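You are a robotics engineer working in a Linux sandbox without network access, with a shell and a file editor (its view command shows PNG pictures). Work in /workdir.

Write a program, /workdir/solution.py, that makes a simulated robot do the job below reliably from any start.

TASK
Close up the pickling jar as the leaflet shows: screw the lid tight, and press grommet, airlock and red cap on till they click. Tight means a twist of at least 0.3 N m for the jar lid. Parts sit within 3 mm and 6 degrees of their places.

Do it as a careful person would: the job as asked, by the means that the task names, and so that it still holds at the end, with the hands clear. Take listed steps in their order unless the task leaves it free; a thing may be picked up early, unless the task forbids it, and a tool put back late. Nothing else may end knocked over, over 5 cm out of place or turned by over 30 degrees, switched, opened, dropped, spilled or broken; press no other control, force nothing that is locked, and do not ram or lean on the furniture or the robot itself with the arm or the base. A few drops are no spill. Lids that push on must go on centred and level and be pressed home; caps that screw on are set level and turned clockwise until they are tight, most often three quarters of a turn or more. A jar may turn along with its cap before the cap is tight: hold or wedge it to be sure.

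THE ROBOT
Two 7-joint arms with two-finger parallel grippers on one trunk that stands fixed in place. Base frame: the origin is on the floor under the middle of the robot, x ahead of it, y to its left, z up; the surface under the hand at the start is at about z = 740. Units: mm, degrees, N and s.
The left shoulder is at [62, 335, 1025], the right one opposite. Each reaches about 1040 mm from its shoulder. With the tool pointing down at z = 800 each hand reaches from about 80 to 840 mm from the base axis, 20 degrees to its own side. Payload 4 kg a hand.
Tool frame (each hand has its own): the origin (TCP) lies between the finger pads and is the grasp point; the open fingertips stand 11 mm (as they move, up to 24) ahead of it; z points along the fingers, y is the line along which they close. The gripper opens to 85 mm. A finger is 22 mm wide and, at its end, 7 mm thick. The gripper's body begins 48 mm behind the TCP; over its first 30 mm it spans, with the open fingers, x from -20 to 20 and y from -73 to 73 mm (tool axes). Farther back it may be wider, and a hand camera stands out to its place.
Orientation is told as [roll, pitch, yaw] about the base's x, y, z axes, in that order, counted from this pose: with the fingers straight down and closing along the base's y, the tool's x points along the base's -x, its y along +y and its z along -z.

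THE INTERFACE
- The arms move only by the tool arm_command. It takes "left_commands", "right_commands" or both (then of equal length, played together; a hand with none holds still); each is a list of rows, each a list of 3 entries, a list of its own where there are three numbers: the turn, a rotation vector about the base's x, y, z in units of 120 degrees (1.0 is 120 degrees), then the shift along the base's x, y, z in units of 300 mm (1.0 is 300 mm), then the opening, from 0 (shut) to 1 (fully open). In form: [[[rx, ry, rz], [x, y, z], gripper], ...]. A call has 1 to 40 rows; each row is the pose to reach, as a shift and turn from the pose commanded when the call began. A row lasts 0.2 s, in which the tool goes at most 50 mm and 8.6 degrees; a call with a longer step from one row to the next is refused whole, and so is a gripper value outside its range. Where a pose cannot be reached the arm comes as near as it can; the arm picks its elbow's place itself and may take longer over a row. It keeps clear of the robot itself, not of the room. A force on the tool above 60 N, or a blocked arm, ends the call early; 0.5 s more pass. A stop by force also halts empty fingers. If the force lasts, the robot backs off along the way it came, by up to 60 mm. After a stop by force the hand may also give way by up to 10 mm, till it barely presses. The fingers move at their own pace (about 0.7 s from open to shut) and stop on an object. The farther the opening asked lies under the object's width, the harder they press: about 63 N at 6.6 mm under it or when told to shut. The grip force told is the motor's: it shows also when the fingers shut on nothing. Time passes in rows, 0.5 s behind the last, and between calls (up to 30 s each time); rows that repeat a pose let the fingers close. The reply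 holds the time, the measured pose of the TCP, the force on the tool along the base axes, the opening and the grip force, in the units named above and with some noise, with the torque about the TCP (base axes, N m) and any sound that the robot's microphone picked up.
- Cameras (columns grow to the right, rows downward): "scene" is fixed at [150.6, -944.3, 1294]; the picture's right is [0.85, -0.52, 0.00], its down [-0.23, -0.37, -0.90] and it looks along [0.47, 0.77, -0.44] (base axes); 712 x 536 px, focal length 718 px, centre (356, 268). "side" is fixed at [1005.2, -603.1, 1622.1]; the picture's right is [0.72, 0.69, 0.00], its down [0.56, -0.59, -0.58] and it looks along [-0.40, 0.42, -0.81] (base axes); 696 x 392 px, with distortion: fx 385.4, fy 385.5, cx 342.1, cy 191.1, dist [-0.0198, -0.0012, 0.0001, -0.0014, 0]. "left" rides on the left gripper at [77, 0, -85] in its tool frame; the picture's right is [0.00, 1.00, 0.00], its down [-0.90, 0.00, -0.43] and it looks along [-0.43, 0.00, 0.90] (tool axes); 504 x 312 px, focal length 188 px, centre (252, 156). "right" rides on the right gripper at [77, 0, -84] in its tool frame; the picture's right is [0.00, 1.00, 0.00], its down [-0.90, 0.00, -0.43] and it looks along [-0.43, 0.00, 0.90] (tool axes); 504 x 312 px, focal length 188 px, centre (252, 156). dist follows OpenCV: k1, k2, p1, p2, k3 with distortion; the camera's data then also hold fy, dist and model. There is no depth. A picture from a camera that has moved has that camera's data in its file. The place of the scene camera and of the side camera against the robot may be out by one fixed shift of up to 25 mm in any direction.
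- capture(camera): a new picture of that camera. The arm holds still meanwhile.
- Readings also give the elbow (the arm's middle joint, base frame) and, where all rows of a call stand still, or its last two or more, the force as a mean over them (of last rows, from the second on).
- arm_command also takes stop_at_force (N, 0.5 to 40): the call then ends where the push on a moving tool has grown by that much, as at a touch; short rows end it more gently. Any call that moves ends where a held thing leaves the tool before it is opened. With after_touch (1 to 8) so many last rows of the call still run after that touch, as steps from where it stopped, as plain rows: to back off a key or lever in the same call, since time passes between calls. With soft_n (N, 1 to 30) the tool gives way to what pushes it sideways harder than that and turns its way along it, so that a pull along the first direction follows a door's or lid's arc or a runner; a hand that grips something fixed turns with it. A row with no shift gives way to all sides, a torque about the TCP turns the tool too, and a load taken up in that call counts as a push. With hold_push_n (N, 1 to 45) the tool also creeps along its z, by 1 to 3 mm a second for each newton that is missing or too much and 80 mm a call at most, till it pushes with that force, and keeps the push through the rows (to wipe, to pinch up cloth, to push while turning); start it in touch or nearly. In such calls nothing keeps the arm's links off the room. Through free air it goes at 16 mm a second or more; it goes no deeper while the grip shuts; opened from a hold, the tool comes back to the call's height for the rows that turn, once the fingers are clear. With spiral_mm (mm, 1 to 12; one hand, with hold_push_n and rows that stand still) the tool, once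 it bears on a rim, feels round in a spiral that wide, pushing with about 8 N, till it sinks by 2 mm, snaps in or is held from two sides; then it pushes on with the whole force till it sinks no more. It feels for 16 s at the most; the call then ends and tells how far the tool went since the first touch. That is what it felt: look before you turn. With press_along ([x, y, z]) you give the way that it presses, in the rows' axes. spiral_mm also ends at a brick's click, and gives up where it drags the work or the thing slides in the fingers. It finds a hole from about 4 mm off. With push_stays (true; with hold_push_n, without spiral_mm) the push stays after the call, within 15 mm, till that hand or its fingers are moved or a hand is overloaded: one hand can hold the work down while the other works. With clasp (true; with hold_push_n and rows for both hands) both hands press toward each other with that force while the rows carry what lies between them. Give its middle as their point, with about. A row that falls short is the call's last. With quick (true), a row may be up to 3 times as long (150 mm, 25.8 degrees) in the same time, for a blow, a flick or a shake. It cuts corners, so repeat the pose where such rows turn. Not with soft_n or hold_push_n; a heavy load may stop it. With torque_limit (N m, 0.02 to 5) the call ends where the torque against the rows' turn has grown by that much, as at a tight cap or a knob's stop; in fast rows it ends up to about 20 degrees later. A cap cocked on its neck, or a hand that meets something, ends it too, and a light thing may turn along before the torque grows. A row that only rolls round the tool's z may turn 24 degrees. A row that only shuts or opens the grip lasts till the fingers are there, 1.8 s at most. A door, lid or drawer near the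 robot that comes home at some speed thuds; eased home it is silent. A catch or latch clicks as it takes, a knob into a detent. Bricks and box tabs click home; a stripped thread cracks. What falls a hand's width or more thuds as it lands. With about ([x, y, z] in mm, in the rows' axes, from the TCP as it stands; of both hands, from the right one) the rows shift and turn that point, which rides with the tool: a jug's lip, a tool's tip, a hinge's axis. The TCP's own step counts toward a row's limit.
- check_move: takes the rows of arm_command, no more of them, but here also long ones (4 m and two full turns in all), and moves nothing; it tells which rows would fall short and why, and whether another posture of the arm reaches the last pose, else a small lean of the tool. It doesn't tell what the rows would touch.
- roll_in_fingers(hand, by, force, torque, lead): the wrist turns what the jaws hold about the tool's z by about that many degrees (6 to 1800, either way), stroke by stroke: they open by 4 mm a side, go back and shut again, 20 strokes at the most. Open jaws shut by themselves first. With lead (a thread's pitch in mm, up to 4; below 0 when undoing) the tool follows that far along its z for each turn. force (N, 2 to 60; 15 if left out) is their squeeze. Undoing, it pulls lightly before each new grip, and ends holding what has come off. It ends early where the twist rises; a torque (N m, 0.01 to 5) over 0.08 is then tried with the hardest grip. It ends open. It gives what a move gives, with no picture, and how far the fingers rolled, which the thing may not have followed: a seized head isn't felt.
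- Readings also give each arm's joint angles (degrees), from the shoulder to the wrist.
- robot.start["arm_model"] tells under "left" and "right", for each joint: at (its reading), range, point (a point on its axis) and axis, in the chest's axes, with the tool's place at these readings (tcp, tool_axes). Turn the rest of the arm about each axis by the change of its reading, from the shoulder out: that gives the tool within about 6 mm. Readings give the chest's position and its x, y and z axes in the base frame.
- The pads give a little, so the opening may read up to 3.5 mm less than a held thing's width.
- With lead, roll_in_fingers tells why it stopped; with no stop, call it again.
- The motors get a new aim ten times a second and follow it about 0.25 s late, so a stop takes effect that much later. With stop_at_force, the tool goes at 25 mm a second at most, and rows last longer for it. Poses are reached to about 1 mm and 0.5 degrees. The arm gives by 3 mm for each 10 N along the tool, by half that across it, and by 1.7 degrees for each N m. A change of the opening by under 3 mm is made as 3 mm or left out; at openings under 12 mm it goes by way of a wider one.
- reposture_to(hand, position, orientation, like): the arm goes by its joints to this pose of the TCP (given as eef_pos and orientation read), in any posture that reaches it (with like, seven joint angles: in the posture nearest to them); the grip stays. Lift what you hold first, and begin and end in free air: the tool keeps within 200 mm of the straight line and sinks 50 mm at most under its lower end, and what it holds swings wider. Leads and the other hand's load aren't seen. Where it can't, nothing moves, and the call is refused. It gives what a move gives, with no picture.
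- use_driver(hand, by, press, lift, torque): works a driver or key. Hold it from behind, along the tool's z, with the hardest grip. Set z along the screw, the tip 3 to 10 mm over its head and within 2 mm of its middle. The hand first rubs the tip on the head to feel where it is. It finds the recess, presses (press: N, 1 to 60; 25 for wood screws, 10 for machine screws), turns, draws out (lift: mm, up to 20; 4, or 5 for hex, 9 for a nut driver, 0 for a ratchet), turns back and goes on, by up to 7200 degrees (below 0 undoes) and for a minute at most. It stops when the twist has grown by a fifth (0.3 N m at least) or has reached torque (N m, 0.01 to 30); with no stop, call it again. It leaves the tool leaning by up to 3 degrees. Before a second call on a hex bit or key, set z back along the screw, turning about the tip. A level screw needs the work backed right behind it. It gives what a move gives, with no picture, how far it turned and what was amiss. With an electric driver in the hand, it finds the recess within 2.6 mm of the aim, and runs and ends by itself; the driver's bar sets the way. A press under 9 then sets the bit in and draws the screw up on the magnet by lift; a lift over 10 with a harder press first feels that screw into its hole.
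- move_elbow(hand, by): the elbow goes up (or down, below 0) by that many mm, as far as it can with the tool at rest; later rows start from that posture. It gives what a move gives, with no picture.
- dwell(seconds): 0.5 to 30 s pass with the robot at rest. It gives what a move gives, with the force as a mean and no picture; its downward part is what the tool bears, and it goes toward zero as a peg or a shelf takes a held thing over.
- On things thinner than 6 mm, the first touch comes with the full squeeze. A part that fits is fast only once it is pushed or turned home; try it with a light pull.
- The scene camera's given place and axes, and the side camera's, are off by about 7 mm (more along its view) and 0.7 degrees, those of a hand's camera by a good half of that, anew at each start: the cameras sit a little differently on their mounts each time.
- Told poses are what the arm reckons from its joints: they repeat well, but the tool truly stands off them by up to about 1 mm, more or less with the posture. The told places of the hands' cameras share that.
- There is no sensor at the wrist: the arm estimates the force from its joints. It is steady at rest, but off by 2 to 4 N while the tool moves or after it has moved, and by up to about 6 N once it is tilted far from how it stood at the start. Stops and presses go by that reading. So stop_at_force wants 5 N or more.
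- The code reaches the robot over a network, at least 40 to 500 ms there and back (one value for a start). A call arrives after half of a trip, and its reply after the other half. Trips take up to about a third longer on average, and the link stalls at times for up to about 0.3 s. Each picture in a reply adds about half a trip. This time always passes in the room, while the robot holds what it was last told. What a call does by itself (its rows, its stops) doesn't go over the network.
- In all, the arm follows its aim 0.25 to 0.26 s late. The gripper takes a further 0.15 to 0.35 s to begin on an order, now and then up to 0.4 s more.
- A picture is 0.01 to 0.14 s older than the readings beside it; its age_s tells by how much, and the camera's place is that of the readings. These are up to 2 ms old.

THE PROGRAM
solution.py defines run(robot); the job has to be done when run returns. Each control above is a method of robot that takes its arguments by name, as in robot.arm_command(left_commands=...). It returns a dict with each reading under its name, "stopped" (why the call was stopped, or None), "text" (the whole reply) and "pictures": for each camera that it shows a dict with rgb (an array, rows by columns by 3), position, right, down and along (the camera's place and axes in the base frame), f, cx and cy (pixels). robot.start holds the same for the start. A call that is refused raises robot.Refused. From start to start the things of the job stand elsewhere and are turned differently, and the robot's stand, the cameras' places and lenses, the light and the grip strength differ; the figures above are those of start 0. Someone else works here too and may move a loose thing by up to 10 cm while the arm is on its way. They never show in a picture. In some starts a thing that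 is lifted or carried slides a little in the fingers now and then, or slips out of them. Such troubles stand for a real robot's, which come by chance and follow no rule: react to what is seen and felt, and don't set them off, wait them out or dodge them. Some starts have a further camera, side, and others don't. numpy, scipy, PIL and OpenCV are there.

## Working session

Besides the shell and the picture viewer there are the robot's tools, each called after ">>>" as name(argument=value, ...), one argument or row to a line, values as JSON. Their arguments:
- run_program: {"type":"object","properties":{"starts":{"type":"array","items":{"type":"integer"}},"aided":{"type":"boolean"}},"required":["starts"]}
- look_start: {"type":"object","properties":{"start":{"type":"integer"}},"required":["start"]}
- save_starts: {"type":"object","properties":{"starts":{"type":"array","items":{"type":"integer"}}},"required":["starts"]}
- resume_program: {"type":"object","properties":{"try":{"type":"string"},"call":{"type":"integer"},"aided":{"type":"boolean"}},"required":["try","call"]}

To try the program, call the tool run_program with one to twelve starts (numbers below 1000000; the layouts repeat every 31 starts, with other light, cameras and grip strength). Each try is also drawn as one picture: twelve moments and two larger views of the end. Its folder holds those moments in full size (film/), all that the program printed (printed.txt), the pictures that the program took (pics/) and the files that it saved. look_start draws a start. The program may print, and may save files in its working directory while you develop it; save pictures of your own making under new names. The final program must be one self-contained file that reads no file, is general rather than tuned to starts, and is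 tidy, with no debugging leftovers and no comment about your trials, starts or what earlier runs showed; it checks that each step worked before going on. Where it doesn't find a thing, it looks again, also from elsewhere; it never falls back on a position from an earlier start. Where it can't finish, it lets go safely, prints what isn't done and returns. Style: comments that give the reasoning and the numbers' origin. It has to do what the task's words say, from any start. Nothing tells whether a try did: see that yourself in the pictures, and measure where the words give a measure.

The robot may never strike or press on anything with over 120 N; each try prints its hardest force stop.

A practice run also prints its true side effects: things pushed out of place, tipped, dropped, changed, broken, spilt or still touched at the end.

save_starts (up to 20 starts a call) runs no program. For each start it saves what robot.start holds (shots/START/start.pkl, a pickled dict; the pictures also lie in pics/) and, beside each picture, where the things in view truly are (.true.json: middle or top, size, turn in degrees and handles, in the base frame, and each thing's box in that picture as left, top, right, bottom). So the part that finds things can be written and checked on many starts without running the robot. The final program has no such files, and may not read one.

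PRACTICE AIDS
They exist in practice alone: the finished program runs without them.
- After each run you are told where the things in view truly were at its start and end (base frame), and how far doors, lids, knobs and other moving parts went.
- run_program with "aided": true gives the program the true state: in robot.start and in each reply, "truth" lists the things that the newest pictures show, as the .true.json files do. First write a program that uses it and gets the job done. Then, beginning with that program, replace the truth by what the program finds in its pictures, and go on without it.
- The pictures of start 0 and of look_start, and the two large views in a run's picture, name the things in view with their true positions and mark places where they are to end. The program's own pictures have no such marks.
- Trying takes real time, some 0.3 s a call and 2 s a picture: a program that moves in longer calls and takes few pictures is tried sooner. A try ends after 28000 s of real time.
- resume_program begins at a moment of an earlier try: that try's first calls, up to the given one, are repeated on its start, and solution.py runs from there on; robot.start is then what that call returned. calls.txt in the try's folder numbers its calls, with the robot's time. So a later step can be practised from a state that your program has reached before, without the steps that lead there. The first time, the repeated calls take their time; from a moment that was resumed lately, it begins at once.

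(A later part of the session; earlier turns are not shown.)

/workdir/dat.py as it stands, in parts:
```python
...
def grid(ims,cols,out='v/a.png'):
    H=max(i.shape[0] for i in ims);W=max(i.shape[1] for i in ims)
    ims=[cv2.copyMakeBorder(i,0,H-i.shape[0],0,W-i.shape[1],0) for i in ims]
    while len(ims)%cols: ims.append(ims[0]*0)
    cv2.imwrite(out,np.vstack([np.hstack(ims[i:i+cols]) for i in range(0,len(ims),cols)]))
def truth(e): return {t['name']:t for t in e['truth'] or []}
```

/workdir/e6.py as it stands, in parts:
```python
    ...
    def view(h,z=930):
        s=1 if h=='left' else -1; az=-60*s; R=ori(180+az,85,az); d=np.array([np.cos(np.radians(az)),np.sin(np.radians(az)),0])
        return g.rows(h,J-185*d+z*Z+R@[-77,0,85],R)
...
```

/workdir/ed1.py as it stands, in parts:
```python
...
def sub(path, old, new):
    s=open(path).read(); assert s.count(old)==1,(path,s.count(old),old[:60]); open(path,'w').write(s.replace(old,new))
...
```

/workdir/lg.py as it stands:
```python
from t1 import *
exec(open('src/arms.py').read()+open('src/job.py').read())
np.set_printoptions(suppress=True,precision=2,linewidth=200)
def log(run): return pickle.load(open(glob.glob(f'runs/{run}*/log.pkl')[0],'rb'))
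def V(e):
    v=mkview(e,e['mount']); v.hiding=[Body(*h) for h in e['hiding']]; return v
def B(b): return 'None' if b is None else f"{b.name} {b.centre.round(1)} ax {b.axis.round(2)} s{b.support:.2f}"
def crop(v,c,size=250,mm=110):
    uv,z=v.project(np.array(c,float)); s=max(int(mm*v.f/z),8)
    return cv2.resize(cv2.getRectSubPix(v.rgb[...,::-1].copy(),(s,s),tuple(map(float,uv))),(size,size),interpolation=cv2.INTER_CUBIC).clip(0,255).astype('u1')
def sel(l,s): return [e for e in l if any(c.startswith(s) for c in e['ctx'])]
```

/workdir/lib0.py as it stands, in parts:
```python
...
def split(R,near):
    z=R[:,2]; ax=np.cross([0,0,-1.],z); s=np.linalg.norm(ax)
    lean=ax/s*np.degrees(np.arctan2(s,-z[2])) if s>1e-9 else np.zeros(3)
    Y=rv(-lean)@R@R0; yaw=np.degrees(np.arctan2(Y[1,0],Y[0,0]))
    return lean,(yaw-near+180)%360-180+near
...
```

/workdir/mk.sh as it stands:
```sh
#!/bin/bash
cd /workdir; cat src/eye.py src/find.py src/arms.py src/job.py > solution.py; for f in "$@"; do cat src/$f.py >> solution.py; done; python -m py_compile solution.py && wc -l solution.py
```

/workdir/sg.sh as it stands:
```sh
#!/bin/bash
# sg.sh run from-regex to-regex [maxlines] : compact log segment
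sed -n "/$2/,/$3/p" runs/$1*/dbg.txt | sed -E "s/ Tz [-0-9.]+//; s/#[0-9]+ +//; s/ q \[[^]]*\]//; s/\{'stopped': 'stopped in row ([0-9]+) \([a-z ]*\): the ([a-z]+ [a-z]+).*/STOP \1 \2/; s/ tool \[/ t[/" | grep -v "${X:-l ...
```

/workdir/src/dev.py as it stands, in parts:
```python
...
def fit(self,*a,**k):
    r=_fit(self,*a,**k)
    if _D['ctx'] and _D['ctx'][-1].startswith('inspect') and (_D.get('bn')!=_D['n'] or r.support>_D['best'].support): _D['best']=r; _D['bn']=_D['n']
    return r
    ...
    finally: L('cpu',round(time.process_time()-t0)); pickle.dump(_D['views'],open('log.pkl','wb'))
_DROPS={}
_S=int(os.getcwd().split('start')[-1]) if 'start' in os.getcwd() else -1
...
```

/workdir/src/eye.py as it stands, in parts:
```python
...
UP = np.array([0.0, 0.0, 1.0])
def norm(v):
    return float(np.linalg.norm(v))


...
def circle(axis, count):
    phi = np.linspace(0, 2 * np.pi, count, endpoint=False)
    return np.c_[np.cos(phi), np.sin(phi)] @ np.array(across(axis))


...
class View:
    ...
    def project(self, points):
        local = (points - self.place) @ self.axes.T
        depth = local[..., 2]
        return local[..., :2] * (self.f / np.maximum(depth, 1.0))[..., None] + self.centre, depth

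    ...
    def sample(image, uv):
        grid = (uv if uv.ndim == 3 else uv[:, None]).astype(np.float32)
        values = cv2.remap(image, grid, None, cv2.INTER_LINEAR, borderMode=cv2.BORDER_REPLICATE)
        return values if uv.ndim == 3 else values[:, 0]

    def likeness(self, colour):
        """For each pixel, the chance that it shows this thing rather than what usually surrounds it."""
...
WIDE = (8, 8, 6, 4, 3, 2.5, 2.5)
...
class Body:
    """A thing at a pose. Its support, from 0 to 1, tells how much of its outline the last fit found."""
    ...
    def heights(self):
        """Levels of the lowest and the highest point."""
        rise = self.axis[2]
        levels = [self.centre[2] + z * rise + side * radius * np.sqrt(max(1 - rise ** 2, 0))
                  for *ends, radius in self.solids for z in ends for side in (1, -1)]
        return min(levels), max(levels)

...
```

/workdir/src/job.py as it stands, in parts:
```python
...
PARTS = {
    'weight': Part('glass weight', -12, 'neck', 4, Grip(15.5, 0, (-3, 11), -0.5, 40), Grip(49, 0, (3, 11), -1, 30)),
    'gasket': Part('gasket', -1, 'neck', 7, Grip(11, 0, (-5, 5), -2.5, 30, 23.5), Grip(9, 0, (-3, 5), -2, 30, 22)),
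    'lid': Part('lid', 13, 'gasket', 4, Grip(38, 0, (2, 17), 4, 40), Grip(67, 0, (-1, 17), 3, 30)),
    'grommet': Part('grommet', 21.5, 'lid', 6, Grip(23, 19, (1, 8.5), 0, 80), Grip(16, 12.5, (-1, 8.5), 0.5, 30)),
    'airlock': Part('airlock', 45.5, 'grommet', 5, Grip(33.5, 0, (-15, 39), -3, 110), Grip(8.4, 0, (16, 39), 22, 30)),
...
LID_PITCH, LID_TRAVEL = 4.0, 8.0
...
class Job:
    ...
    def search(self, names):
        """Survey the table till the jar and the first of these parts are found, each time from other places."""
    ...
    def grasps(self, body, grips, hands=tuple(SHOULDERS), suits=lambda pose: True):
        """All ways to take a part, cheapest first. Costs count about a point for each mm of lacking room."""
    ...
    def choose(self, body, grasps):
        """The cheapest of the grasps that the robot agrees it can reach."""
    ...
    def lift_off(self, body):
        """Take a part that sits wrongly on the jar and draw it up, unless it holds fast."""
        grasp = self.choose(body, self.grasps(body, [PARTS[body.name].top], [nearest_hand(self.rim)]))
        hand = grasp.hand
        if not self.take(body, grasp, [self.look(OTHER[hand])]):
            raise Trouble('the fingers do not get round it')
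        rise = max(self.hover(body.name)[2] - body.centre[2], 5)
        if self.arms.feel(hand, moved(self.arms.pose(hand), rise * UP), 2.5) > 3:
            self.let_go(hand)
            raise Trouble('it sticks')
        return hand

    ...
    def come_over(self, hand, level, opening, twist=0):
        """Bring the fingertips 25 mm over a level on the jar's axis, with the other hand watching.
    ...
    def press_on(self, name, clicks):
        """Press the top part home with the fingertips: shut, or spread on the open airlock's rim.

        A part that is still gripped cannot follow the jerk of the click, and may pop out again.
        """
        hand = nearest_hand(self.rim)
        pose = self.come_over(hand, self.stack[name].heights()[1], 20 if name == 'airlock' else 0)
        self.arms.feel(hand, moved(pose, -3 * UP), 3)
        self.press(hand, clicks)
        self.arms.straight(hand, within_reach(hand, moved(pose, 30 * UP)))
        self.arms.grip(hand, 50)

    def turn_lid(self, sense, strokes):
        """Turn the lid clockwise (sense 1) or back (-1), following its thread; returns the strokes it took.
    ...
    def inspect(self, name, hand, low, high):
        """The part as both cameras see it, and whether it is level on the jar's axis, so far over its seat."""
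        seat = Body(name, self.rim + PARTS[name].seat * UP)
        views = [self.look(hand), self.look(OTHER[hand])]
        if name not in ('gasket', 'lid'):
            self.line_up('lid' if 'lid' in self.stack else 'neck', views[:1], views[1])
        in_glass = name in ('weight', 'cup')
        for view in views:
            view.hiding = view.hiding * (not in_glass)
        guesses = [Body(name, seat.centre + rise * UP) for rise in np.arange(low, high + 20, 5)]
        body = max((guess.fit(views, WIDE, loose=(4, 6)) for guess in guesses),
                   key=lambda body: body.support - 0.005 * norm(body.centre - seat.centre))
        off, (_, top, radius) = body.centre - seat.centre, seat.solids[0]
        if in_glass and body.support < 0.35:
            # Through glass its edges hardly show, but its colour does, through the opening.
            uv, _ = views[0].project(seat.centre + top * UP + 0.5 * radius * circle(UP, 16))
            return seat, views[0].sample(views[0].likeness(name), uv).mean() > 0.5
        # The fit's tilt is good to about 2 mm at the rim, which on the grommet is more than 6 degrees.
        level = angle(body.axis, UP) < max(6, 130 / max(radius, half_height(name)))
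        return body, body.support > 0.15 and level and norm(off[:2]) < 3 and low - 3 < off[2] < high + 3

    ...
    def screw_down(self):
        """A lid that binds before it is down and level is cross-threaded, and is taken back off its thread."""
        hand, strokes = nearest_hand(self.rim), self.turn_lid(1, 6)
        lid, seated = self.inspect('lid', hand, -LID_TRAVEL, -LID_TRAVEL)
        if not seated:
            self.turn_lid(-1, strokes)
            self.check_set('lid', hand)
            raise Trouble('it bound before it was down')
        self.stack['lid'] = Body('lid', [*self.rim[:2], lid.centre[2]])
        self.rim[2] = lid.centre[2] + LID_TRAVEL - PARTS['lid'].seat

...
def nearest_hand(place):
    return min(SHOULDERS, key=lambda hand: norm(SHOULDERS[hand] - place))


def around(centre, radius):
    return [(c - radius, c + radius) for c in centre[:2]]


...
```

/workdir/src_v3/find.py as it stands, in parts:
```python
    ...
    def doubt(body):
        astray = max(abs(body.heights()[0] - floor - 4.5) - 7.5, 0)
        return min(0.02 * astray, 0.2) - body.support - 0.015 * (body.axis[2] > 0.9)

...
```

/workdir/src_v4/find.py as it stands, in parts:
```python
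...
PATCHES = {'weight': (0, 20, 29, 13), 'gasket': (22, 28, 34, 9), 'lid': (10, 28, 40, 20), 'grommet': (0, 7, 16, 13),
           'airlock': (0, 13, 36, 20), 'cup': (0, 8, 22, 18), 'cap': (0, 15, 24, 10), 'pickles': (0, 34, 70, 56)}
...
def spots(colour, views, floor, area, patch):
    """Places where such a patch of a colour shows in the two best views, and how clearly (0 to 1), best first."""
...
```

```bash
cd /workdir; W=260 X=zzz ./sg.sh 017_start201 'set_in gasket' 'retrieve' 20; W=150 ./sg.sh 017_start199 'lift_off' '===== lid' 30; python - <<'E'
from lg import *
for run in ('017_start199','017_start190','016_start186'):
  l=log(run); last={}
  for e in l:
    for n in('lid board','airlock board'):
        t=truth(e).get(n)
        if t and last.get(n)!=(t['centre'],t['yaw']): print(run,e['tag'],n,t['centre'],t['yaw']); last[n]=(t['centre'],t['yaw'])
E
```

```text
125s set_in gasket gap -2.1 F [-1.0,0.0,2.5]
126s . l 1 [681.9,-117.0,879.7] [1.8,25.4,146.8] F [-1.6,0.0,2.4] w 16.7 0.0 
128s . l 5 [668.9,-107.5,932.8] [1.8,25.4,146.8] F [-1.6,0.1,0.2] w 16.7 0.0 
128s inspect False gasket [697.6,-101.9,859.8] tilt 19.9 sup 0.39 ERR [-1.4,-0.9,5.8] ttilt 0 off [-2.4,-1.4,4.4]
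128s -- lift_off
128s . check ['row 19, 20 (row 19: the arm would meet the other arm; short by 17.0 mm and 0.0 degrees; no clear posture reaches the last pose from here; it does with']
128s . check ['row 18, 19, 20, 21, 22, 23 (row 18: the arm would meet the other arm; short by 6.0 mm and 4.0 degrees; no clear posture reaches the last pose from her']
128s . check ['row 17, 18 (row 17: the arm would meet the other arm; short by 13.0 mm and 0.0 degrees; no clear posture reaches the last pose from here; it does with']
128s . check ['row 18, 19, 20, 21, 22, 23, 24, 25 (row 18: the arm would meet the other arm; short by 5.0 mm and 4.0 degrees; no clear posture reaches the last pose ']
128s . check ['row 19, 20, 21, 22, 23, 24, 25, 26, 27, 28 (row 19: the arm would meet the other arm; short by 6.0 mm and 5.0 degrees; no clear posture reaches the la']
128s . check ['row 20, 21, 22, 23, 24, 25, 26, 27, 28, 29, 30, 31 (row 20: the arm would meet the other arm; short by 7.0 mm and 6.0 degrees; no clear posture reache']
128s TROUBLE in choose no grip on it can be reached 
128s -- retrieve
130s -- lift_off
130s . check ['row 19, 20 (row 19: the arm would meet the other arm; short by 17.0 mm and 0.0 degrees; no clear posture reaches the last pose from her
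130s . check ['row 22, 23 (row 22: the arm would meet the other arm; short by 10.0 mm and 0.0 degrees; no clear posture reaches the last pose from her
130s grasp right cost 6.5 slant 30 lean 12 twist 25 open 25 w 11
137s . r 17 [701.2,-143.2,924.1] [0.9,14.0,-133.6] F [-25.3,-27.6,-13.9] w 24.5 0.2 
138s . r 3 [707.8,-136.0,924.2] [2.4,14.3,-134.4] F [-26.6,-37.6,-10.3] w 24.8 0.8 
140s . r 10 [709.5,-130.5,925.1] [2.4,15.6,-133.6] F [-1.5,-0.4,0.1] w 24.8 0.1 STOP 4 force on
142s . r 9 [713.9,-119.8,879.1] [1.7,13.1,-136.6] F [-0.5,-0.9,1.4] w 24.8 0.5 
143s . r 1 [714.7,-119.3,881.5] [1.7,13.4,-136.7] F [0.4,-0.5,2.3] w 8.8 36.1 
143s take True w 8.8 f 36.1 [-3.9,-25.4,26.7]
145s . r 5 [714.3,-120.3,888.4] [1.7,13.0,-136.6] F [-1.0,-0.2,-2.8] w 8.8 36.1 
147s . r 9 [663.9,-146.8,910.8] [-0.1,29.2,-152.2] F [-0.9,-0.2,0.6] w 8.8 35.7 
152s . l 16 [646.7,-6.2,851.1] [0.3,85.2,120.3] F [-0.2,0.7,-0.3] w 85.0 0.1 
152s refit 2 gasket [659.1,-121.9,886.0] tilt 11.1 sup 0.64 ERR [0.1,-0.9,-1.0] ttilt 12 t[-5.8,-24.4,25.3] 18.6
155s . r 7 [708.0,-123.0,894.5] [2.9,18.5,-151.0] F [-0.4,1.5,-0.1] w 8.8 35.4 
155s refit 2 gasket [699.3,-101.3,867.3] tilt 0.7 sup 0.64 ERR [-0.7,-0.3,-1.7] ttilt 1 t[-5.9,-24.5,25.5] 18.1
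157s . r 2 [708.7,-124.0,890.5] [2.2,18.1,-151.7] F [1.1,-1.0,-1.0] w 8.8 35.3 
158s . r 2 [708.6,-123.3,889.5] [2.2,18.1,-151.1] F [0.7,0.5,0.3] w 8.8 35.7 
159s . r 5 [708.7,-122.8,879.6] [2.3,17.8,-151.1] F [-0.2,1.0,3.7] w 8.8 35.7 
159s set_in gasket gap 0.5 F [-0.2,1.0,3.7]
161s . r 1 [708.2,-123.1,877.1] [2.6,17.3,-151.0] F [-0.5,0.8,1.4] w 16.4 0.0 
162s . r 5 [698.4,-127.0,932.5] [2.6,17.6,-151.0] F [0.2,-0.5,-1.2] w 16.4 0.1 
162s inspect True gasket [699.3,-101.3,852.2] tilt 0.7 sup 0.67 ERR [-0.7,-0.3,-1.8] ttilt 0 off [-0.2,0.2,0.1]
162s ===== lid
017_start199  20s lid board [714.0, 144.0, 744.0] -70.0
017_start199  20s airlock board [697.0, -362.0, 757.0] -91.0
017_start190  20s lid board [673.0, 161.0, 744.0] -92.0
017_start190  20s airlock board [696.0, -367.0, 757.0] -101.0
017_start190 assemble airlock 422s airlock board [701.0, -360.0, 757.0] -99.0
016_start186  20s lid board [655.0, 24.0, 744.0] -83.0
016_start186  20s airlock board [649.0, -482.0, 757.0] -70.0
016_start186 assemble airlock 396s airlock board [640.0, -472.0, 757.0] -64.0
```

```bash
cd /workdir; cat > fz.py <<'E'
import re,sys,glob,numpy as np
for d in sorted(sum((glob.glob(f'runs/{p}*') for p in sys.argv[1:]),[])):
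    mode=''; out=[]
    for l in open(d+'/dbg.txt'):
        if '-- press_on' in l: mode='press'
        if 'pressed' in l: mode=''
        if '=====' in l: part=l.split()[-1]
        m=re.search(r'^(\d+)s.*\. ([lr]) (\d+) \[(.*?)\] \[.*?\] F \[(.*?)\]',l)
        if m and mode!='press':
            F=np.array(eval(m[5]))
            if np.linalg.norm(F)>12: out.append(f'{m[1]}s {part} {m[2]}{m[3]} {np.linalg.norm(F):.0f}')
    print(d[5:],'; '.join(out[:14]),len(out))
E
python fz.py 015 016 017
```

```text
015_start1024  0
015_start1026  0
015_start1028  0
015_start164  0
015_start173  0
015_start176  0
015_start178  0
015_start181  0
015_start185  0
016_start1024  0
016_start173  0
016_start181  0
016_start186  0
017_start190  0
017_start192  0
017_start193  0
017_start194  0
017_start196  0
017_start198  0
017_start199 137s gasket r17 40; 138s gasket r3 47 2
017_start200  0
017_start201  0
```

```bash
cd /workdir; python - <<'E'
from ed1 import *
J='src/job.py'
sub(J,'''        grasp = self.choose(body, self.grasps(body, [PARTS[body.name].top], [nearest_hand(self.rim)]))
        hand = grasp.hand
''','''        hand = nearest_hand(self.rim)
        self.come_over(hand, body.heights()[1] + 10, 50)
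        grasp = self.choose(body, self.grasps(body, [PARTS[body.name].top], [hand]))
''')
sub(J,'''        for view in views:
            view.hiding = view.hiding * (not in_glass)
''','''        for view in views:
            # What the part sits on may be placed a little too high, and must not hide it for that.
            view.hiding = [Body(below.name, below.centre - 3 * UP) for below in self.stack.values() if not in_glass]
''')
sub(J,"low - 3 < off[2] < high + 3","low - 6 < off[2] < high + 3")
sub(J,'''        """A lid that binds before it is down and level is cross-threaded, and is taken back off its thread."""
        hand, strokes = nearest_hand(self.rim), self.turn_lid(1, 6)
        lid, seated = self.inspect('lid', hand, -LID_TRAVEL, -LID_TRAVEL)
''','''        """A lid that binds before it is down and level is cross-threaded, and is taken back off its thread.

        The thread has two turns, so a lid that ran freely into its third stroke is given 2 mm more of doubt.
        """
        hand, strokes = nearest_hand(self.rim), self.turn_lid(1, 8)
        lid, seated = self.inspect('lid', hand, -LID_TRAVEL, -LID_TRAVEL + 2 * (strokes >= 3))
''')
sub(J,"self.turn_lid(-1, strokes)","self.turn_lid(-1, min(strokes, 3))")
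sub('src/dev.py',"_DROPS={}","""_DROPS={2031:dict(weight=(1,.5),airlock=(1,.9)),2032:dict(gasket=(1,.6),cup=(1,.6)),2034:dict(lid=(1,.6),cap=(1,.9)),2037:dict(grommet=(1,.6),weight=(2,1)),
2039:dict(airlock=(1,.5),gasket=(1,1)),2040:dict(cup=(1,1),lid=(1,1)),2042:dict(cap=(1,.5),grommet=(1,1)),2043:dict(weight=(1,1),grommet=(2,1),cap=(2,1)),2044:dict(gasket=(2,1),lid=(2,1),airlock=(2,1),cup=(2,1))}""")
E
./mk.sh dev; python stub.py | head -1
```

```text
1639 solution.py
weight right 10 taker slant 30 z [ 0.5  -0.86  0.08] x [ 0.87  0.5  -0.04] bend -90 gap 3.4 low 910 [ 0.5   0.   -0.87]
```

>>> run_program(
  starts=[2031,2032,2034,2037,2039,2040,2042,2043,2044],
  aided=true,
)

```text
start 2031: the program ran to its end; ended at 1156 s after 538 calls; force stops 0; side effects: none; picture: runs/018_start2031/film.png
truly, at the start (base frame, mm): glass weight middle [603.0, 239.0, 759.0], turned 142.0 degrees; jar gasket middle [753.0, 243.0, 753.0], turned -117.0 degrees; float cup middle [545.0, -174.0, 756.0], turned 6.0 degrees; jar lid middle [575.0, -77.0, 757.0], turned 55.0 degrees; grommet middle [770.0, -485.0, 748.0], turned 2.0 degrees; airlock middle [588.0, -451.0, 757.0], turned -154.0 degrees; airlock cap middle [576.0, -377.0, 751.0], turned 79.0 degrees; spout middle [576.0, -625.0, 801.0], turned -90.0 degrees; carbon cartridge middle [685.0, -595.0, 785.0], turned -90.0 degrees; airlock board middle [681.0, -304.0, 757.0], turned -99.0 degrees; inlet elbow middle [589.0, -685.0, 766.0], turned -90.0 degrees; mineral cartridge middle [695.0, -665.0, 785.0], turned -90.0 degrees; fittings board middle [595.0, -710.0, 751.0], turned -90.0 degrees; drain stopper middle [595.0, -740.0, 762.0], turned -90.0 degrees; sediment cartridge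 middle [685.0, -735.0, 785.0], turned -90.0 degrees; lid board middle [659.0, 158.0, 744.0], turned -95.0 degrees
truly, at the end (base frame, mm): glass weight middle [700.0, -100.0, 843.0], turned 122.0 degrees; jar gasket middle [700.0, -100.0, 854.0], turned -119.0 degrees; float cup middle [698.0, -100.0, 914.0], turned 177.0 degrees; jar lid middle [700.0, -100.0, 860.0], turned 82.0 degrees; grommet middle [700.0, -100.0, 877.0], turned 44.0 degrees; airlock middle [700.0, -100.0, 901.0], turned -179.0 degrees; airlock cap middle [700.0, -100.0, 938.0], turned 128.0 degrees; spout middle [576.0, -625.0, 801.0], turned -90.0 degrees; airlock board middle [681.0, -304.0, 757.0], turned -99.0 degrees; carbon cartridge middle [685.0, -595.0, 785.0], turned -90.0 degrees; lid board middle [659.0, 158.0, 744.0], turned -95.0 degrees; inlet elbow middle [589.0, -685.0, 766.0], turned -90.0 degrees; mineral cartridge middle [695.0, -665.0, 785.0], turned -90.0 degrees; fittings board middle [595.0, -710.0, 751.0], turned -90.0 degrees; pickling jar middle [700.0, -100.0, 797.0], turned -94.0 degrees; drain stopper middle [595.0, -740.0, 762.0], turned -90.0 degrees
glass weight: it slipped out of the fingers
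lid: the fingers closed to 0 mm without it
lid: it sits askew
airlock: it slipped out of the fingers
float cup: it slipped out of the fingers
The jar is closed up.

start 2032: the program ran to its end; ended at 698 s after 367 calls; force stops 0; side effects: none; picture: runs/018_start2032/film.png
truly, at the start (base frame, mm): glass weight middle [540.0, 162.0, 751.0], turned -52.0 degrees; jar gasket middle [674.0, 163.0, 753.0], turned -50.0 degrees; float cup middle [675.0, -280.0, 764.0], turned -100.0 degrees; jar lid middle [565.0, -148.0, 757.0], turned 107.0 degrees; grommet middle [526.0, -230.0, 748.0], turned 109.0 degrees; airlock middle [607.0, -328.0, 765.0], turned -5.0 degrees; airlock cap middle [661.0, -420.0, 754.0], turned -103.0 degrees; lid board middle [691.0, 129.0, 744.0], turned -102.0 degrees; airlock board middle [679.0, -339.0, 757.0], turned -81.0 degrees; pickling jar middle [700.0, -150.0, 797.0], turned -90.0 degrees; spout middle [576.0, -675.0, 801.0], turned -90.0 degrees; pickling jar leaflet middle [928.0, 65.0, 873.0], turned -90.0 degrees
truly, at the end (base frame, mm): glass weight middle [699.0, -150.0, 843.0], turned -73.0 degrees; jar gasket middle [701.0, -150.0, 854.0], turned 126.0 degrees; float cup middle [701.0, -149.0, 914.0], turned -51.0 degrees; jar lid middle [700.0, -150.0, 860.0], turned 109.0 degrees; grommet middle [700.0, -150.0, 877.0], turned 124.0 degrees; airlock middle [700.0, -150.0, 901.0], turned 111.0 degrees; airlock cap middle [700.0, -150.0, 938.0], turned -60.0 degrees; airlock board middle [679.0, -339.0, 757.0], turned -81.0 degrees; spout middle [576.0, -675.0, 801.0], turned -90.0 degrees; pickling jar middle [700.0, -150.0, 797.0], turned -94.0 degrees; carbon cartridge middle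 [685.0, -645.0, 785.0], turned -90.0 degrees; lid board middle [691.0, 129.0, 744.0], turned -102.0 degrees; inlet elbow middle [589.0, -735.0, 766.0], turned -90.0 degrees
gasket: it slipped out of the fingers
float cup: it slipped out of the fingers
The jar is closed up.

start 2034: the program ran to its end; ended at 1002 s after 491 calls; force stops 0; side effects: pk cap on the floor; picture: runs/018_start2034/film.png
truly, at the start (base frame, mm): glass weight middle [751.0, 92.0, 759.0], turned 138.0 degrees; jar gasket middle [535.0, 103.0, 745.0], turned -113.0 degrees; float cup middle [771.0, -469.0, 756.0], turned -63.0 degrees; jar lid middle [728.0, 180.0, 765.0], turned 108.0 degrees; grommet middle [593.0, -71.0, 748.0], turned 76.0 degrees; airlock middle [588.0, -140.0, 757.0], turned 28.0 degrees; airlock cap middle [626.0, -302.0, 754.0], turned 179.0 degrees; lid board middle [654.0, 159.0, 744.0], turned -73.0 degrees; pickling jar middle [700.0, -100.0, 797.0], turned -90.0 degrees; spout middle [576.0, -625.0, 801.0], turned -90.0 degrees
truly, at the end (base frame, mm): glass weight middle [700.0, -100.0, 843.0], turned 160.0 degrees; jar gasket middle [700.0, -101.0, 854.0], turned -135.0 degrees; float cup middle [699.0, -99.0, 914.0], turned -20.0 degrees; jar lid middle [700.0, -100.0, 860.0], turned 75.0 degrees; grommet middle [700.0, -100.0, 877.0], turned 71.0 degrees; airlock middle [700.0, -100.0, 901.0], turned 133.0 degrees; airlock cap middle [2340.0, -1708.0, 20.0], turned 146.0 degrees; spout middle [576.0, -625.0, 801.0], turned -90.0 degrees; airlock board middle [690.0, -321.0, 757.0], turned -79.0 degrees; carbon cartridge middle [685.0, -595.0, 785.0], turned -90.0 degrees; lid board middle [654.0, 159.0, 744.0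], turned -73.0 degrees; inlet elbow middle [589.0, -685.0, 766.0], turned -90.0 degrees; mineral cartridge middle [695.0, -665.0, 785.0], turned -90.0 degrees; fittings board middle [595.0, -710.0, 751.0], turned -90.0 degrees; pickling jar middle [700.0, -100.0, 797.0], turned -94.0 degrees; drain stopper middle [595.0, -740.0, 762.0], turned -90.0 degrees
lid: it slipped out of the fingers
red cap: it slipped out of the fingers
red cap: it is nowhere to be seen
red cap: it is nowhere to be seen
red cap: it is nowhere to be seen
red cap: it is nowhere to be seen
red cap: it is nowhere to be seen
Not done: red cap

start 2037: the program ran to its end; ended at 765 s after 375 calls; force stops 0; side effects: none; picture: runs/018_start2037/film.png
truly, at the start (base frame, mm): glass weight middle [590.0, -131.0, 751.0], turned -141.0 degrees; jar gasket middle [657.0, 276.0, 749.0], turned 150.0 degrees; float cup middle [535.0, -299.0, 756.0], turned 106.0 degrees; jar lid middle [759.0, 38.0, 762.0], turned -171.0 degrees; grommet middle [535.0, -398.0, 748.0], turned 107.0 degrees; airlock middle [640.0, -287.0, 765.0], turned -123.0 degrees; airlock cap middle [767.0, -184.0, 746.0], turned -63.0 degrees; spout middle [576.0, -625.0, 801.0], turned -90.0 degrees; carbon cartridge middle [685.0, -595.0, 785.0], turned -90.0 degrees; inlet elbow middle [589.0, -685.0, 766.0], turned -90.0 degrees; lid board middle [676.0, 146.0, 744.0], turned -90.0 degrees; mineral cartridge middle [695.0, -665.0, 785.0], turned -90.0 degrees; pickling jar middle [700.0, -100.0, 797.0], turned -90.0 degrees; airlock board middle [673.0, -336.0, 757.0], turned -92.0 degrees; fittings board middle [595.0, -710.0, 751.0], turned -90.0 degrees; drain stopper middle [595.0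, -740.0, 762.0], turned -90.0 degrees
truly, at the end (base frame, mm): glass weight middle [700.0, -100.0, 843.0], turned -98.0 degrees; jar gasket middle [699.0, -100.0, 854.0], turned 101.0 degrees; float cup middle [698.0, -99.0, 914.0], turned 131.0 degrees; jar lid middle [700.0, -100.0, 860.0], turned -172.0 degrees; grommet middle [700.0, -100.0, 877.0], turned 0.0 degrees; airlock middle [700.0, -100.0, 901.0], turned -152.0 degrees; airlock cap middle [700.0, -100.0, 938.0], turned -109.0 degrees; spout middle [576.0, -625.0, 801.0], turned -90.0 degrees; airlock board middle [673.0, -336.0, 757.0], turned -92.0 degrees; carbon cartridge middle [685.0, -595.0, 785.0], turned -90.0 degrees; inlet elbow middle [589.0, -685.0, 766.0], turned -90.0 degrees; lid board middle [676.0, 145.0, 744.0], turned -90.0 degrees; mineral cartridge middle [695.0, -665.0, 785.0], turned -90.0 degrees; fittings board middle [595.0, -710.0, 751.0], turned -90.0 degrees; pickling jar middle [700.0, -100.0, 797.0], turned -94.0 degrees; drain stopper middle [595.0, -740.0, 762.0], turned -90.0 degrees
glass weight: it slipped out of the fingers
grommet: it slipped out of the fingers
grommet: the robot refused a call (it found no way there; nothing moved)
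The jar is closed up.

start 2039: the program ran to its end; ended at 900 s after 405 calls; force stops 0; side effects: none; picture: runs/018_start2039/film.png
truly, at the start (base frame, mm): glass weight middle [691.0, 235.0, 759.0], turned 170.0 degrees; jar gasket middle [585.0, 48.0, 753.0], turned 121.0 degrees; float cup middle [587.0, -225.0, 756.0], turned 53.0 degrees; jar lid middle [746.0, 58.0, 765.0], turned 130.0 degrees; grommet middle [735.0, -363.0, 756.0], turned 97.0 degrees; airlock middle [724.0, -272.0, 764.0], turned -177.0 degrees; airlock cap middle [577.0, -43.0, 746.0], turned 24.0 degrees; airlock board middle [686.0, -369.0, 757.0], turned -91.0 degrees; pickling jar middle [700.0, -100.0, 797.0], turned -90.0 degrees; lid board middle [657.0, 133.0, 744.0], turned -84.0 degrees; spout middle [576.0, -625.0, 801.0], turned -90.0 degrees
truly, at the end (base frame, mm): glass weight middle [700.0, -101.0, 843.0], turned 147.0 degrees; jar gasket middle [700.0, -100.0, 854.0], turned -19.0 degrees; float cup middle [587.0, -225.0, 756.0], turned 53.0 degrees; jar lid middle [700.0, -100.0, 860.0], turned 102.0 degrees; grommet middle [700.0, -100.0, 877.0], turned 172.0 degrees; airlock middle [823.0, -195.0, 779.0], turned 63.0 degrees; airlock cap middle [577.0, -43.0, 746.0], turned 24.0 degrees; spout middle [576.0, -625.0, 801.0], turned -90.0 degrees; airlock board middle [686.0, -369.0, 757.0], turned -91.0 degrees; carbon cartridge middle [685.0, -595.0, 785.0], turned -90.0 degrees; inlet elbow middle [589.0, -685.0, 766.0], turned -90.0 degrees; lid board middle [657.0, 133.0, 744.0], turned -84.0 degrees; mineral cartridge middle [695.0, -665.0, 785.0], turned -90.0 degrees; fittings board middle [595.0, -710.0, 751.0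], turned -90.0 degrees; pickling jar middle [700.0, -100.0, 797.0], turned -94.0 degrees; drain stopper middle [595.0, -740.0, 762.0], turned -90.0 degrees
gasket: it slipped out of the fingers
airlock: it slipped out of the fingers
airlock: it is not where it was seen
airlock: it is not where it was seen
airlock: it is not where it was seen
airlock: it is not where it was seen
airlock: it is not where it was seen
Not done: airlock, float cup, red cap

start 2040: the program ran to its end; ended at 630 s after 246 calls; force stops 0; side effects: pk lid on the floor; picture: runs/018_start2040/film.png
truly, at the start (base frame, mm): glass weight middle [581.0, -114.0, 751.0], turned -26.0 degrees; jar gasket middle [751.0, 89.0, 753.0], turned -132.0 degrees; float cup middle [567.0, -205.0, 750.0], turned -141.0 degrees; jar lid middle [751.0, 203.0, 765.0], turned 125.0 degrees; grommet middle [542.0, -395.0, 748.0], turned -2.0 degrees; airlock middle [736.0, -340.0, 765.0], turned -128.0 degrees; airlock cap middle [748.0, -484.0, 746.0], turned 47.0 degrees; spout middle [576.0, -625.0, 801.0], turned -90.0 degrees; carbon cartridge middle [685.0, -595.0, 785.0], turned -90.0 degrees; inlet elbow middle [589.0, -685.0, 766.0], turned -90.0 degrees; pickling jar middle [700.0, -100.0, 797.0], turned -90.0 degrees; airlock board middle [673.0, -321.0, 757.0], turned -89.0 degrees; lid board middle [666.0, 138.0, 744.0], turned -82.0 degrees
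truly, at the end (base frame, mm): 
lid: it slipped out of the fingers
lid: it is not where it was seen
lid: it is not where it was seen
lid: it is not where it was seen
lid: it is not where it was seen
lid: it is nowhere to be seen
Not done: lid, grommet, airlock, float cup, red cap

start 2042: the program ran to its end; ended at 353 s after 128 calls; force stops 0; side effects: none; picture: runs/018_start2042/film.png
truly, at the start (base frame, mm): glass weight middle [741.0, 70.0, 759.0], turned -6.0 degrees; jar gasket middle [574.0, 70.0, 750.0], turned -105.0 degrees; float cup middle [524.0, -269.0, 756.0], turned -130.0 degrees; jar lid middle [746.0, 228.0, 765.0], turned 56.0 degrees; grommet middle [582.0, -87.0, 748.0], turned 21.0 degrees; airlock middle [776.0, -416.0, 757.0], turned -22.0 degrees; airlock cap middle [579.0, -478.0, 750.0], turned 56.0 degrees; spout middle [576.0, -625.0, 801.0], turned -90.0 degrees; airlock board middle [660.0, -372.0, 757.0], turned -83.0 degrees; pickling jar middle [700.0, -100.0, 797.0], turned -90.0 degrees; carbon cartridge middle [685.0, -595.0, 785.0], turned -90.0 degrees; lid board middle [688.0, 148.0, 744.0], turned -90.0 degrees
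truly, at the end (base frame, mm): glass weight middle [699.0, -101.0, 843.0], turned 10.0 degrees; jar gasket middle [574.0, 70.0, 750.0], turned -105.0 degrees; float cup middle [524.0, -269.0, 756.0], turned -130.0 degrees; jar lid middle [746.0, 228.0, 765.0], turned 56.0 degrees; grommet middle [582.0, -87.0, 748.0], turned 21.0 degrees; airlock middle [776.0, -416.0, 757.0], turned -22.0 degrees; airlock cap middle [579.0, -478.0, 750.0], turned 56.0 degrees; airlock board middle [660.0, -372.0, 757.0], turned -83.0 degrees; spout middle [576.0, -625.0, 801.0], turned -90.0 degrees; carbon cartridge middle [685.0, -595.0, 785.0], turned -90.0 degrees; inlet elbow middle [589.0, -685.0, 766.0], turned -90.0 degrees; lid board middle [688.0, 148.0, 744.0], turned -90.0 degrees; mineral cartridge middle [695.0, -665.0, 785.0], turned -90.0 degrees; fittings board middle [595.0, -710.0, 751.0], turned -90.0 degrees; pickling jar middle [700.0, -100.0, 797.0], turned -90.0 degrees; drain stopper middle [595.0, -740.0, 762.0], turned -90.0 degrees
gasket: it is not where it was seen
gasket: it is not where it was seen
gasket: it is not where it was seen
gasket: it is not where it was seen
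gasket: it is not where it was seen
gasket: it is not where it was seen
Not done: gasket, lid, grommet, airlock, float cup, red cap

start 2043: the program ran to its end; ended at 518 s after 209 calls; force stops 0; side effects: pk weight broken; picture: runs/018_start2043/film.png
truly, at the start (base frame, mm): glass weight middle [579.0, -146.0, 751.0], turned -155.0 degrees; jar gasket middle [562.0, 79.0, 753.0], turned 177.0 degrees; float cup middle [679.0, -87.0, 756.0], turned 172.0 degrees; jar lid middle [558.0, -14.0, 764.0], turned -178.0 degrees; grommet middle [551.0, -223.0, 748.0], turned 12.0 degrees; airlock middle [673.0, -313.0, 765.0], turned 36.0 degrees; airlock cap middle [622.0, -470.0, 754.0], turned -45.0 degrees; airlock board middle [707.0, -397.0, 757.0], turned -88.0 degrees; lid board middle [651.0, 67.0, 744.0], turned -81.0 degrees; spout middle [576.0, -725.0, 801.0], turned -90.0 degrees; carbon cartridge middle [685.0, -695.0, 785.0], turned -90.0 degrees; pickling jar middle [700.0, -200.0, 797.0], turned -90.0 degrees
truly, at the end (base frame, mm): glass weight middle [-4400.0, -13605.0, -59993.0], turned 127.0 degrees; jar gasket middle [562.0, 79.0, 753.0], turned 177.0 degrees; float cup middle [679.0, -87.0, 756.0], turned 172.0 degrees; jar lid middle [558.0, -14.0, 764.0], turned -178.0 degrees; grommet middle [551.0, -223.0, 748.0], turned 12.0 degrees; airlock middle [673.0, -313.0, 765.0], turned 36.0 degrees; airlock cap middle [622.0, -470.0, 754.0], turned -45.0 degrees; airlock board middle [707.0, -397.0, 757.0], turned -88.0 degrees; pickling jar middle [700.0, -200.0, 797.0], turned -90.0 degrees; spout middle [576.0, -725.0, 801.0], turned -90.0 degrees; carbon cartridge middle [685.0, -695.0, 785.0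], turned -90.0 degrees; lid board middle [651.0, 67.0, 744.0], turned -81.0 degrees
glass weight: it slipped out of the fingers
glass weight: it is nowhere to be seen
glass weight: it is nowhere to be seen
glass weight: it is nowhere to be seen
glass weight: it is nowhere to be seen
glass weight: it is nowhere to be seen
Not done: glass weight, gasket, lid, grommet, airlock, float cup, red cap

start 2044: the program ran to its end; ended at 762 s after 414 calls; force stops 0; side effects: pk jar tipped; picture: runs/018_start2044/film.png
truly, at the start (base frame, mm): glass weight middle [596.0, -27.0, 756.0], turned -155.0 degrees; jar gasket middle [593.0, -201.0, 745.0], turned 142.0 degrees; float cup middle [687.0, -368.0, 764.0], turned -112.0 degrees; jar lid middle [663.0, 105.0, 765.0], turned 173.0 degrees; grommet middle [619.0, -396.0, 756.0], turned 44.0 degrees; airlock middle [522.0, -226.0, 757.0], turned 127.0 degrees; airlock cap middle [685.0, -499.0, 754.0], turned 32.0 degrees; spout middle [576.0, -675.0, 801.0], turned -90.0 degrees; carbon cartridge middle [685.0, -645.0, 785.0], turned -90.0 degrees; airlock board middle [706.0, -408.0, 757.0], turned -83.0 degrees; inlet elbow middle [589.0, -735.0, 766.0], turned -90.0 degrees
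truly, at the end (base frame, mm): glass weight middle [637.0, -44.0, 778.0], turned 163.0 degrees; jar gasket middle [632.0, -41.0, 779.0], turned -123.0 degrees; float cup middle [687.0, -368.0, 764.0], turned -112.0 degrees; jar lid middle [627.0, -38.0, 777.0], turned -123.0 degrees; grommet middle [698.0, -150.0, 755.0], turned 155.0 degrees; airlock middle [698.0, -150.0, 780.0], turned -135.0 degrees; airlock cap middle [685.0, -499.0, 754.0], turned 32.0 degrees; airlock board middle [706.0, -408.0, 757.0], turned -83.0 degrees; spout middle [576.0, -675.0, 801.0], turned -90.0 degrees; carbon cartridge middle [685.0, -645.0, 785.0], turned -90.0 degrees; inlet elbow middle [589.0, -735.0, 766.0], turned -90.0 degrees; pickling jar middle [680.0, -67.0, 793.0], turned 90.0 degrees; lid board middle [666.0, 88.0, 744.0], turned -100.0 degrees
gasket: it slipped out of the fingers
lid: it slipped out of the fingers
airlock: a move of the left hand ended early (stopped in row 2 (left hand): the arm was blocked; the commanded pose is now the measured one)
airlock: it moved while the hand was on its way
airlock: it does not show on the jar
airlock: it does not show on the jar
airlock: it is not where it was seen
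airlock: it is not where it was seen
Not done: airlock, float cup, red cap
```

```bash
cd /workdir; grep -v '  \. ' runs/018_start2042/dbg.txt | grep -E 'found|located|TROUBLE|mounts' | head -16 | cut -c1-170; W=170 ./sg.sh 018_start2044 '===== airlock' 'retrieve' 40; cat > q1.py <<'E'
from lg import *
l=log('018_start2042'); es=[e for e in l if any(c.startswith('locate gasket') for c in e['ctx'])][:4]
ims=[]
for e in es:
    v=V(e); t=truth(e).get('jar gasket'); print(e['tag'],t)
    ims.append(crop(v,[574,70,750],300,130))
grid(ims,4)
E
python q1.py
```

```text
24s #6 mounts [-3.2,-2.4,-3.7,0.1,-0.5,-0.1] [1.2,-0.2,-2.7,-0.0,0.1,0.0]
44s #16 found neck [698.6,-101.3,843.7] tilt 0.0 sup 0.00 ERR [-1.4,-1.3,0.7] ttilt 0
44s #16 found weight [739.0,68.5,759.9] tilt 1.5 sup 0.76 ERR [-2.0,-1.5,0.9] ttilt 0
44s #16 found gasket [572.8,68.4,751.5] tilt 14.5 sup 0.45 ERR [-1.2,-1.6,1.5] ttilt 13
44s #16 found lid [745.3,226.6,763.4] tilt 0.5 sup 0.75 ERR [-0.7,-1.4,-1.6] ttilt 0
44s #16 found grommet [580.4,-88.3,749.7] tilt 2.8 sup 0.68 ERR [-1.6,-1.3,1.7] ttilt 0
44s #16 found airlock [774.7,-416.3,757.1] tilt 85.2 sup 0.62 ERR [-1.3,-0.3,0.1] ttilt 90
44s #16 found cup [522.0,-269.5,758.4] tilt 2.3 sup 0.69 ERR [-2.0,-0.5,2.4] ttilt 0
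44s #16 found cap [578.1,-477.2,751.9] tilt 16.7 sup 0.56 ERR [-0.9,0.8,1.9] ttilt 15
58s #20 located right 2 weight [740.7,68.8,760.1] tilt 6.7 sup 0.68 ERR [-0.3,-1.2,1.1] ttilt 0 
101s #43 TROUBLE in locate it is not where it was seen 
144s #58 found neck [699.4,-100.2,843.6] tilt 0.0 sup 0.00 ERR [-0.6,-0.2,0.6] ttilt 0
144s #58 found gasket [572.0,70.1,750.7] tilt 14.8 sup 0.57 ERR [-2.0,0.1,0.7] ttilt 13
154s #60 TROUBLE in locate it is not where it was seen 
187s #74 found neck [699.4,-100.2,843.6] tilt 0.0 sup 0.00 ERR [-0.6,-0.2,0.6] ttilt 0
187s #74 found gasket [573.1,68.6,751.5] tilt 14.5 sup 0.56 ERR [-0.9,-1.4,1.5] ttilt 13
322s ===== airlock
326s . r 14 [450.0,-385.3,980.2] [-0.2,25.1,-180.0] F [-0.5,-1.4,-0.6] w 49.6 0.0 
330s . r 0 [450.3,-385.5,979.7] [0.1,0.1,179.8] F [-1.5,0.5,-0.7] w 49.6 0.1 
330s -- untwist right
335s . l 22 [449.7,385.8,980.2] [-0.2,25.1,-179.8] F [1.7,-3.2,-2.1] w 85.2 0.1 
339s . l 19 [582.5,-97.4,839.5] [0.0,10.0,129.2] F [0.3,-1.1,-0.8] w 85.2 0.1 
342s . l 12 [381.3,-261.1,840.4] [0.0,10.0,129.3] F [0.4,-0.1,-1.6] w 85.2 0.0 
342s located left 2 airlock [521.2,-224.4,756.6] tilt 89.5 sup 0.44 ERR [-0.8,1.6,-0.4] ttilt 90 
342s grasp left cost 4.6 slant 70 lean 25 twist -80 open 47.5 w 33.5
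348s . l 18 [486.4,-236.6,817.9] [-15.8,-19.2,50.3] F [0.3,-0.8,-1.5] w 47.2 0.0 
349s . l 2 [490.8,-235.8,808.3] [-15.8,-19.2,50.8] F [-0.7,-1.9,-1.4] w 47.2 0.1 
351s . l 8 [507.2,-233.4,772.5] [-15.8,-19.2,50.8] F [-0.5,-1.8,-1.4] w 47.2 0.0 
353s . l 1 [507.0,-233.4,772.7] [-16.0,-19.5,50.9] F [2.6,-1.4,-0.4] w 33.6 36.6 
353s take True w 33.6 f 36.6 [-9.8,0.0,21.3]
359s . l 24 [651.1,-113.4,965.8] [0.0,69.9,142.7] F [0.0,-1.4,-0.8] w 33.6 37.1 
365s . r 24 [645.6,-244.4,893.5] [2.3,84.9,-117.8] F [-2.4,0.0,0.5] w 85.2 0.0 
365s refit 2 airlock [662.4,-122.2,950.7] tilt 0.4 sup 0.13 ERR [-1.6,1.8,1.7] ttilt 1 t[-9.4,0.0,18.5] 69.5
367s . l 7 [687.7,-142.1,948.3] [0.3,69.4,142.9] F [-0.5,-1.4,-0.5] w 33.6 37.5 
367s -- DROP airlock [698.9,-150.7,933.0]
369s . l 1 [687.7,-142.2,948.4] [0.3,69.4,142.9] F [-0.5,-1.4,-0.2] w 58.3 0.1 
370s . l 1 [687.7,-142.1,948.6] [0.3,69.4,142.9] F [-0.1,-1.8,-0.3] w 33.6 37.9 
372s . l 6 [688.0,-142.5,948.6] [0.1,69.3,142.7] F [-0.9,-0.9,0.0] w 33.6 37.7 
372s refit 2 airlock [699.1,-151.0,933.3] tilt 0.2 sup 0.02 ERR [-0.9,-0.0,31.3] ttilt 2 t[-9.4,0.0,18.5] 69.5
373s . l 2 [688.0,-142.3,948.3] [0.4,69.6,143.0] F [-1.4,-0.1,3.7] w 33.6 38.0 
374s . l 2 [688.6,-142.6,947.8] [0.1,70.1,142.7] F [-1.7,0.3,7.4] w 33.6 37.9 
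376s . l 14 [689.2,-142.7,947.0] [0.0,69.9,142.6] F [0.7,-2.3,1.0] w 33.1 37.8 STOP 5 force on
376s HEARD snap F [0.7,-2.3,1.0]
378s . l 14 [688.7,-141.9,946.7] [-0.1,69.7,142.8] F [-0.3,-0.8,1.0] w 33.1 37.7 STOP 5 force on
379s . l 2 [688.3,-143.0,947.5] [-0.6,68.7,142.1] F [1.6,-1.8,-4.0] w 33.1 38.1 
382s . l 7 [652.1,-114.9,965.3] [-0.4,69.7,142.4] F [-0.7,-3.4,0.4] w 32.9 37.8 {'heard': 'pop'}
382s HEARD pop F [-0.7,-3.4,0.4]
382s refit 2 airlock [663.4,-123.4,950.1] tilt 0.3 sup 0.03 ERR [-5.6,3.6,31.1] ttilt 10 t[-9.4,0.0,18.5] 69.5
384s . l 7 [688.1,-141.8,948.5] [0.3,69.1,143.2] F [-1.3,2.7,0.8] w 32.4 37.6 
384s refit 2 airlock [699.2,-150.3,933.1] tilt 0.4 sup 0.02 ERR [-0.8,0.7,31.1] ttilt 0 t[-9.4,0.0,18.5] 69.5
386s . l 2 [688.8,-142.0,948.0] [-0.2,69.8,142.3] F [-2.2,2.4,2.6] w 32.4 37.9 
387s . l 2 [688.8,-141.3,947.8] [0.3,70.0,142.9] F [-1.5,3.0,8.2] w 32.4 38.4 
389s . l 14 [690.6,-142.4,947.6] [0.5,70.9,143.2] F [1.1,-1.6,1.2] w 32.4 38.2 STOP 5 force on
390s . l 14 [690.9,-142.4,947.7] [0.9,70.7,143.5] F [0.3,-0.9,1.5] w 32.4 37.4 STOP 6 force on
392s . l 2 [689.0,-143.1,948.8] [-1.3,69.5,141.5] F [4.3,-1.7,-0.4] w 32.4 37.8 
394s . l 7 [651.9,-115.2,963.3] [1.3,69.3,143.9] F [2.6,-3.0,-1.2] w 32.4 38.0 
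assemble gasket 97s {'name': 'jar gasket', 'centre': [574.0, 70.0, 750.0], 'size': [58.0, 58.0, 10.0], 'yaw': -105.0, 'tilt': 13, 'foot_top_z': [737.0, 763.0]}
assemble gasket 101s {'name': 'jar gasket', 'centre': [574.0, 70.0, 750.0], 'size': [58.0, 58.0, 10.0], 'yaw': -105.0, 'tilt': 13, 'foot_top_z': [737.0, 763.0]}
assemble gasket 154s {'name': 'jar gasket', 'centre': [574.0, 70.0, 750.0], 'size': [58.0, 58.0, 10.0], 'yaw': -105.0, 'tilt': 13, 'foot_top_z': [737.0, 763.0]}
assemble gasket 198s {'name': 'jar gasket', 'centre': [574.0, 70.0, 750.0], 'size': [58.0, 58.0, 10.0], 'yaw': -105.0, 'tilt': 13, 'foot_top_z': [737.0, 763.0]}
```

View /workdir/v/a.png

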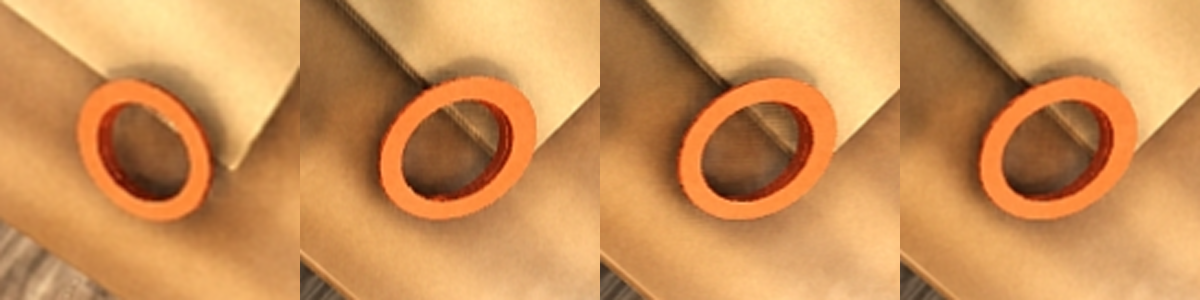

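```bash
cd /workdir; cat > q1.py <<'E'
from lg import *
l=log('018_start2042'); es=[e for e in l if any(c.startswith('locate gasket') for c in e['ctx'])][:4]
ims=[]
for e in es:
    v=V(e); b=Body('gasket',[572.8,68.4,751.5],UP).fit([v],WIDE); print(B(b)); 
    uv,_=v.project(b.centre+4*b.axis+25*circle(b.axis,24)); print(np.round(np.percentile(v.sample(v.tone,uv),[10,50,90],axis=0),2).tolist(),v.sample(v.likeness('gasket'),uv).mean())
    print(spots('gasket',[v],740,around(b.centre,140),PATCHES['gasket'])[:2])
    ims+=[cv2.resize(v.rgb[...,::-1].astype('u1'),(400,248)),cv2.cvtColor(cv2.resize((v.likeness('gasket')*255).astype('u1'),(400,248)),cv2.COLOR_GRAY2BGR)]
cv2.imwrite('v/b.png',np.vstack([np.hstack(ims[:2]),np.hstack(ims[2:4])]))
E
python q1.py
```

```text
gasket [573.1  69.6 749.6] ax [-0.23  0.01  0.97] s0.38
[[0.29, -0.04, -0.14], [0.33, -0.02, -0.11], [0.36, -0.0, -0.07]] 0.62226754
[(array([573.05,  69.6 , 749.  ]), 0.493038535118103)]
gasket [574.2  71.8 747. ] ax [-0.18 -0.24  0.95] s0.21
[[0.25, -0.02, -1.1], [0.3, -0.01, -0.11], [0.56, 0.22, -0.07]] 0.49710688
[(array([576.24,  71.76, 749.  ]), 0.4190322160720825)]
gasket [573.6  70.7 745.4] ax [-0.12 -0.2   0.97] s0.20
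[[0.23, -0.03, -1.16], [0.29, -0.01, -0.14], [0.61, 0.22, -0.09]] 0.43885788
[(array([573.63,  72.72, 749.  ]), 0.36826685070991516)]
gasket [574.5  70.3 744.6] ax [-0.12 -0.21  0.97] s0.23
[[0.26, -0.02, -1.05], [0.3, -0.01, -0.13], [0.63, 0.26, -0.09]] 0.48892847
[(array([576.49,  70.33, 749.  ]), 0.4219861328601837)]
```

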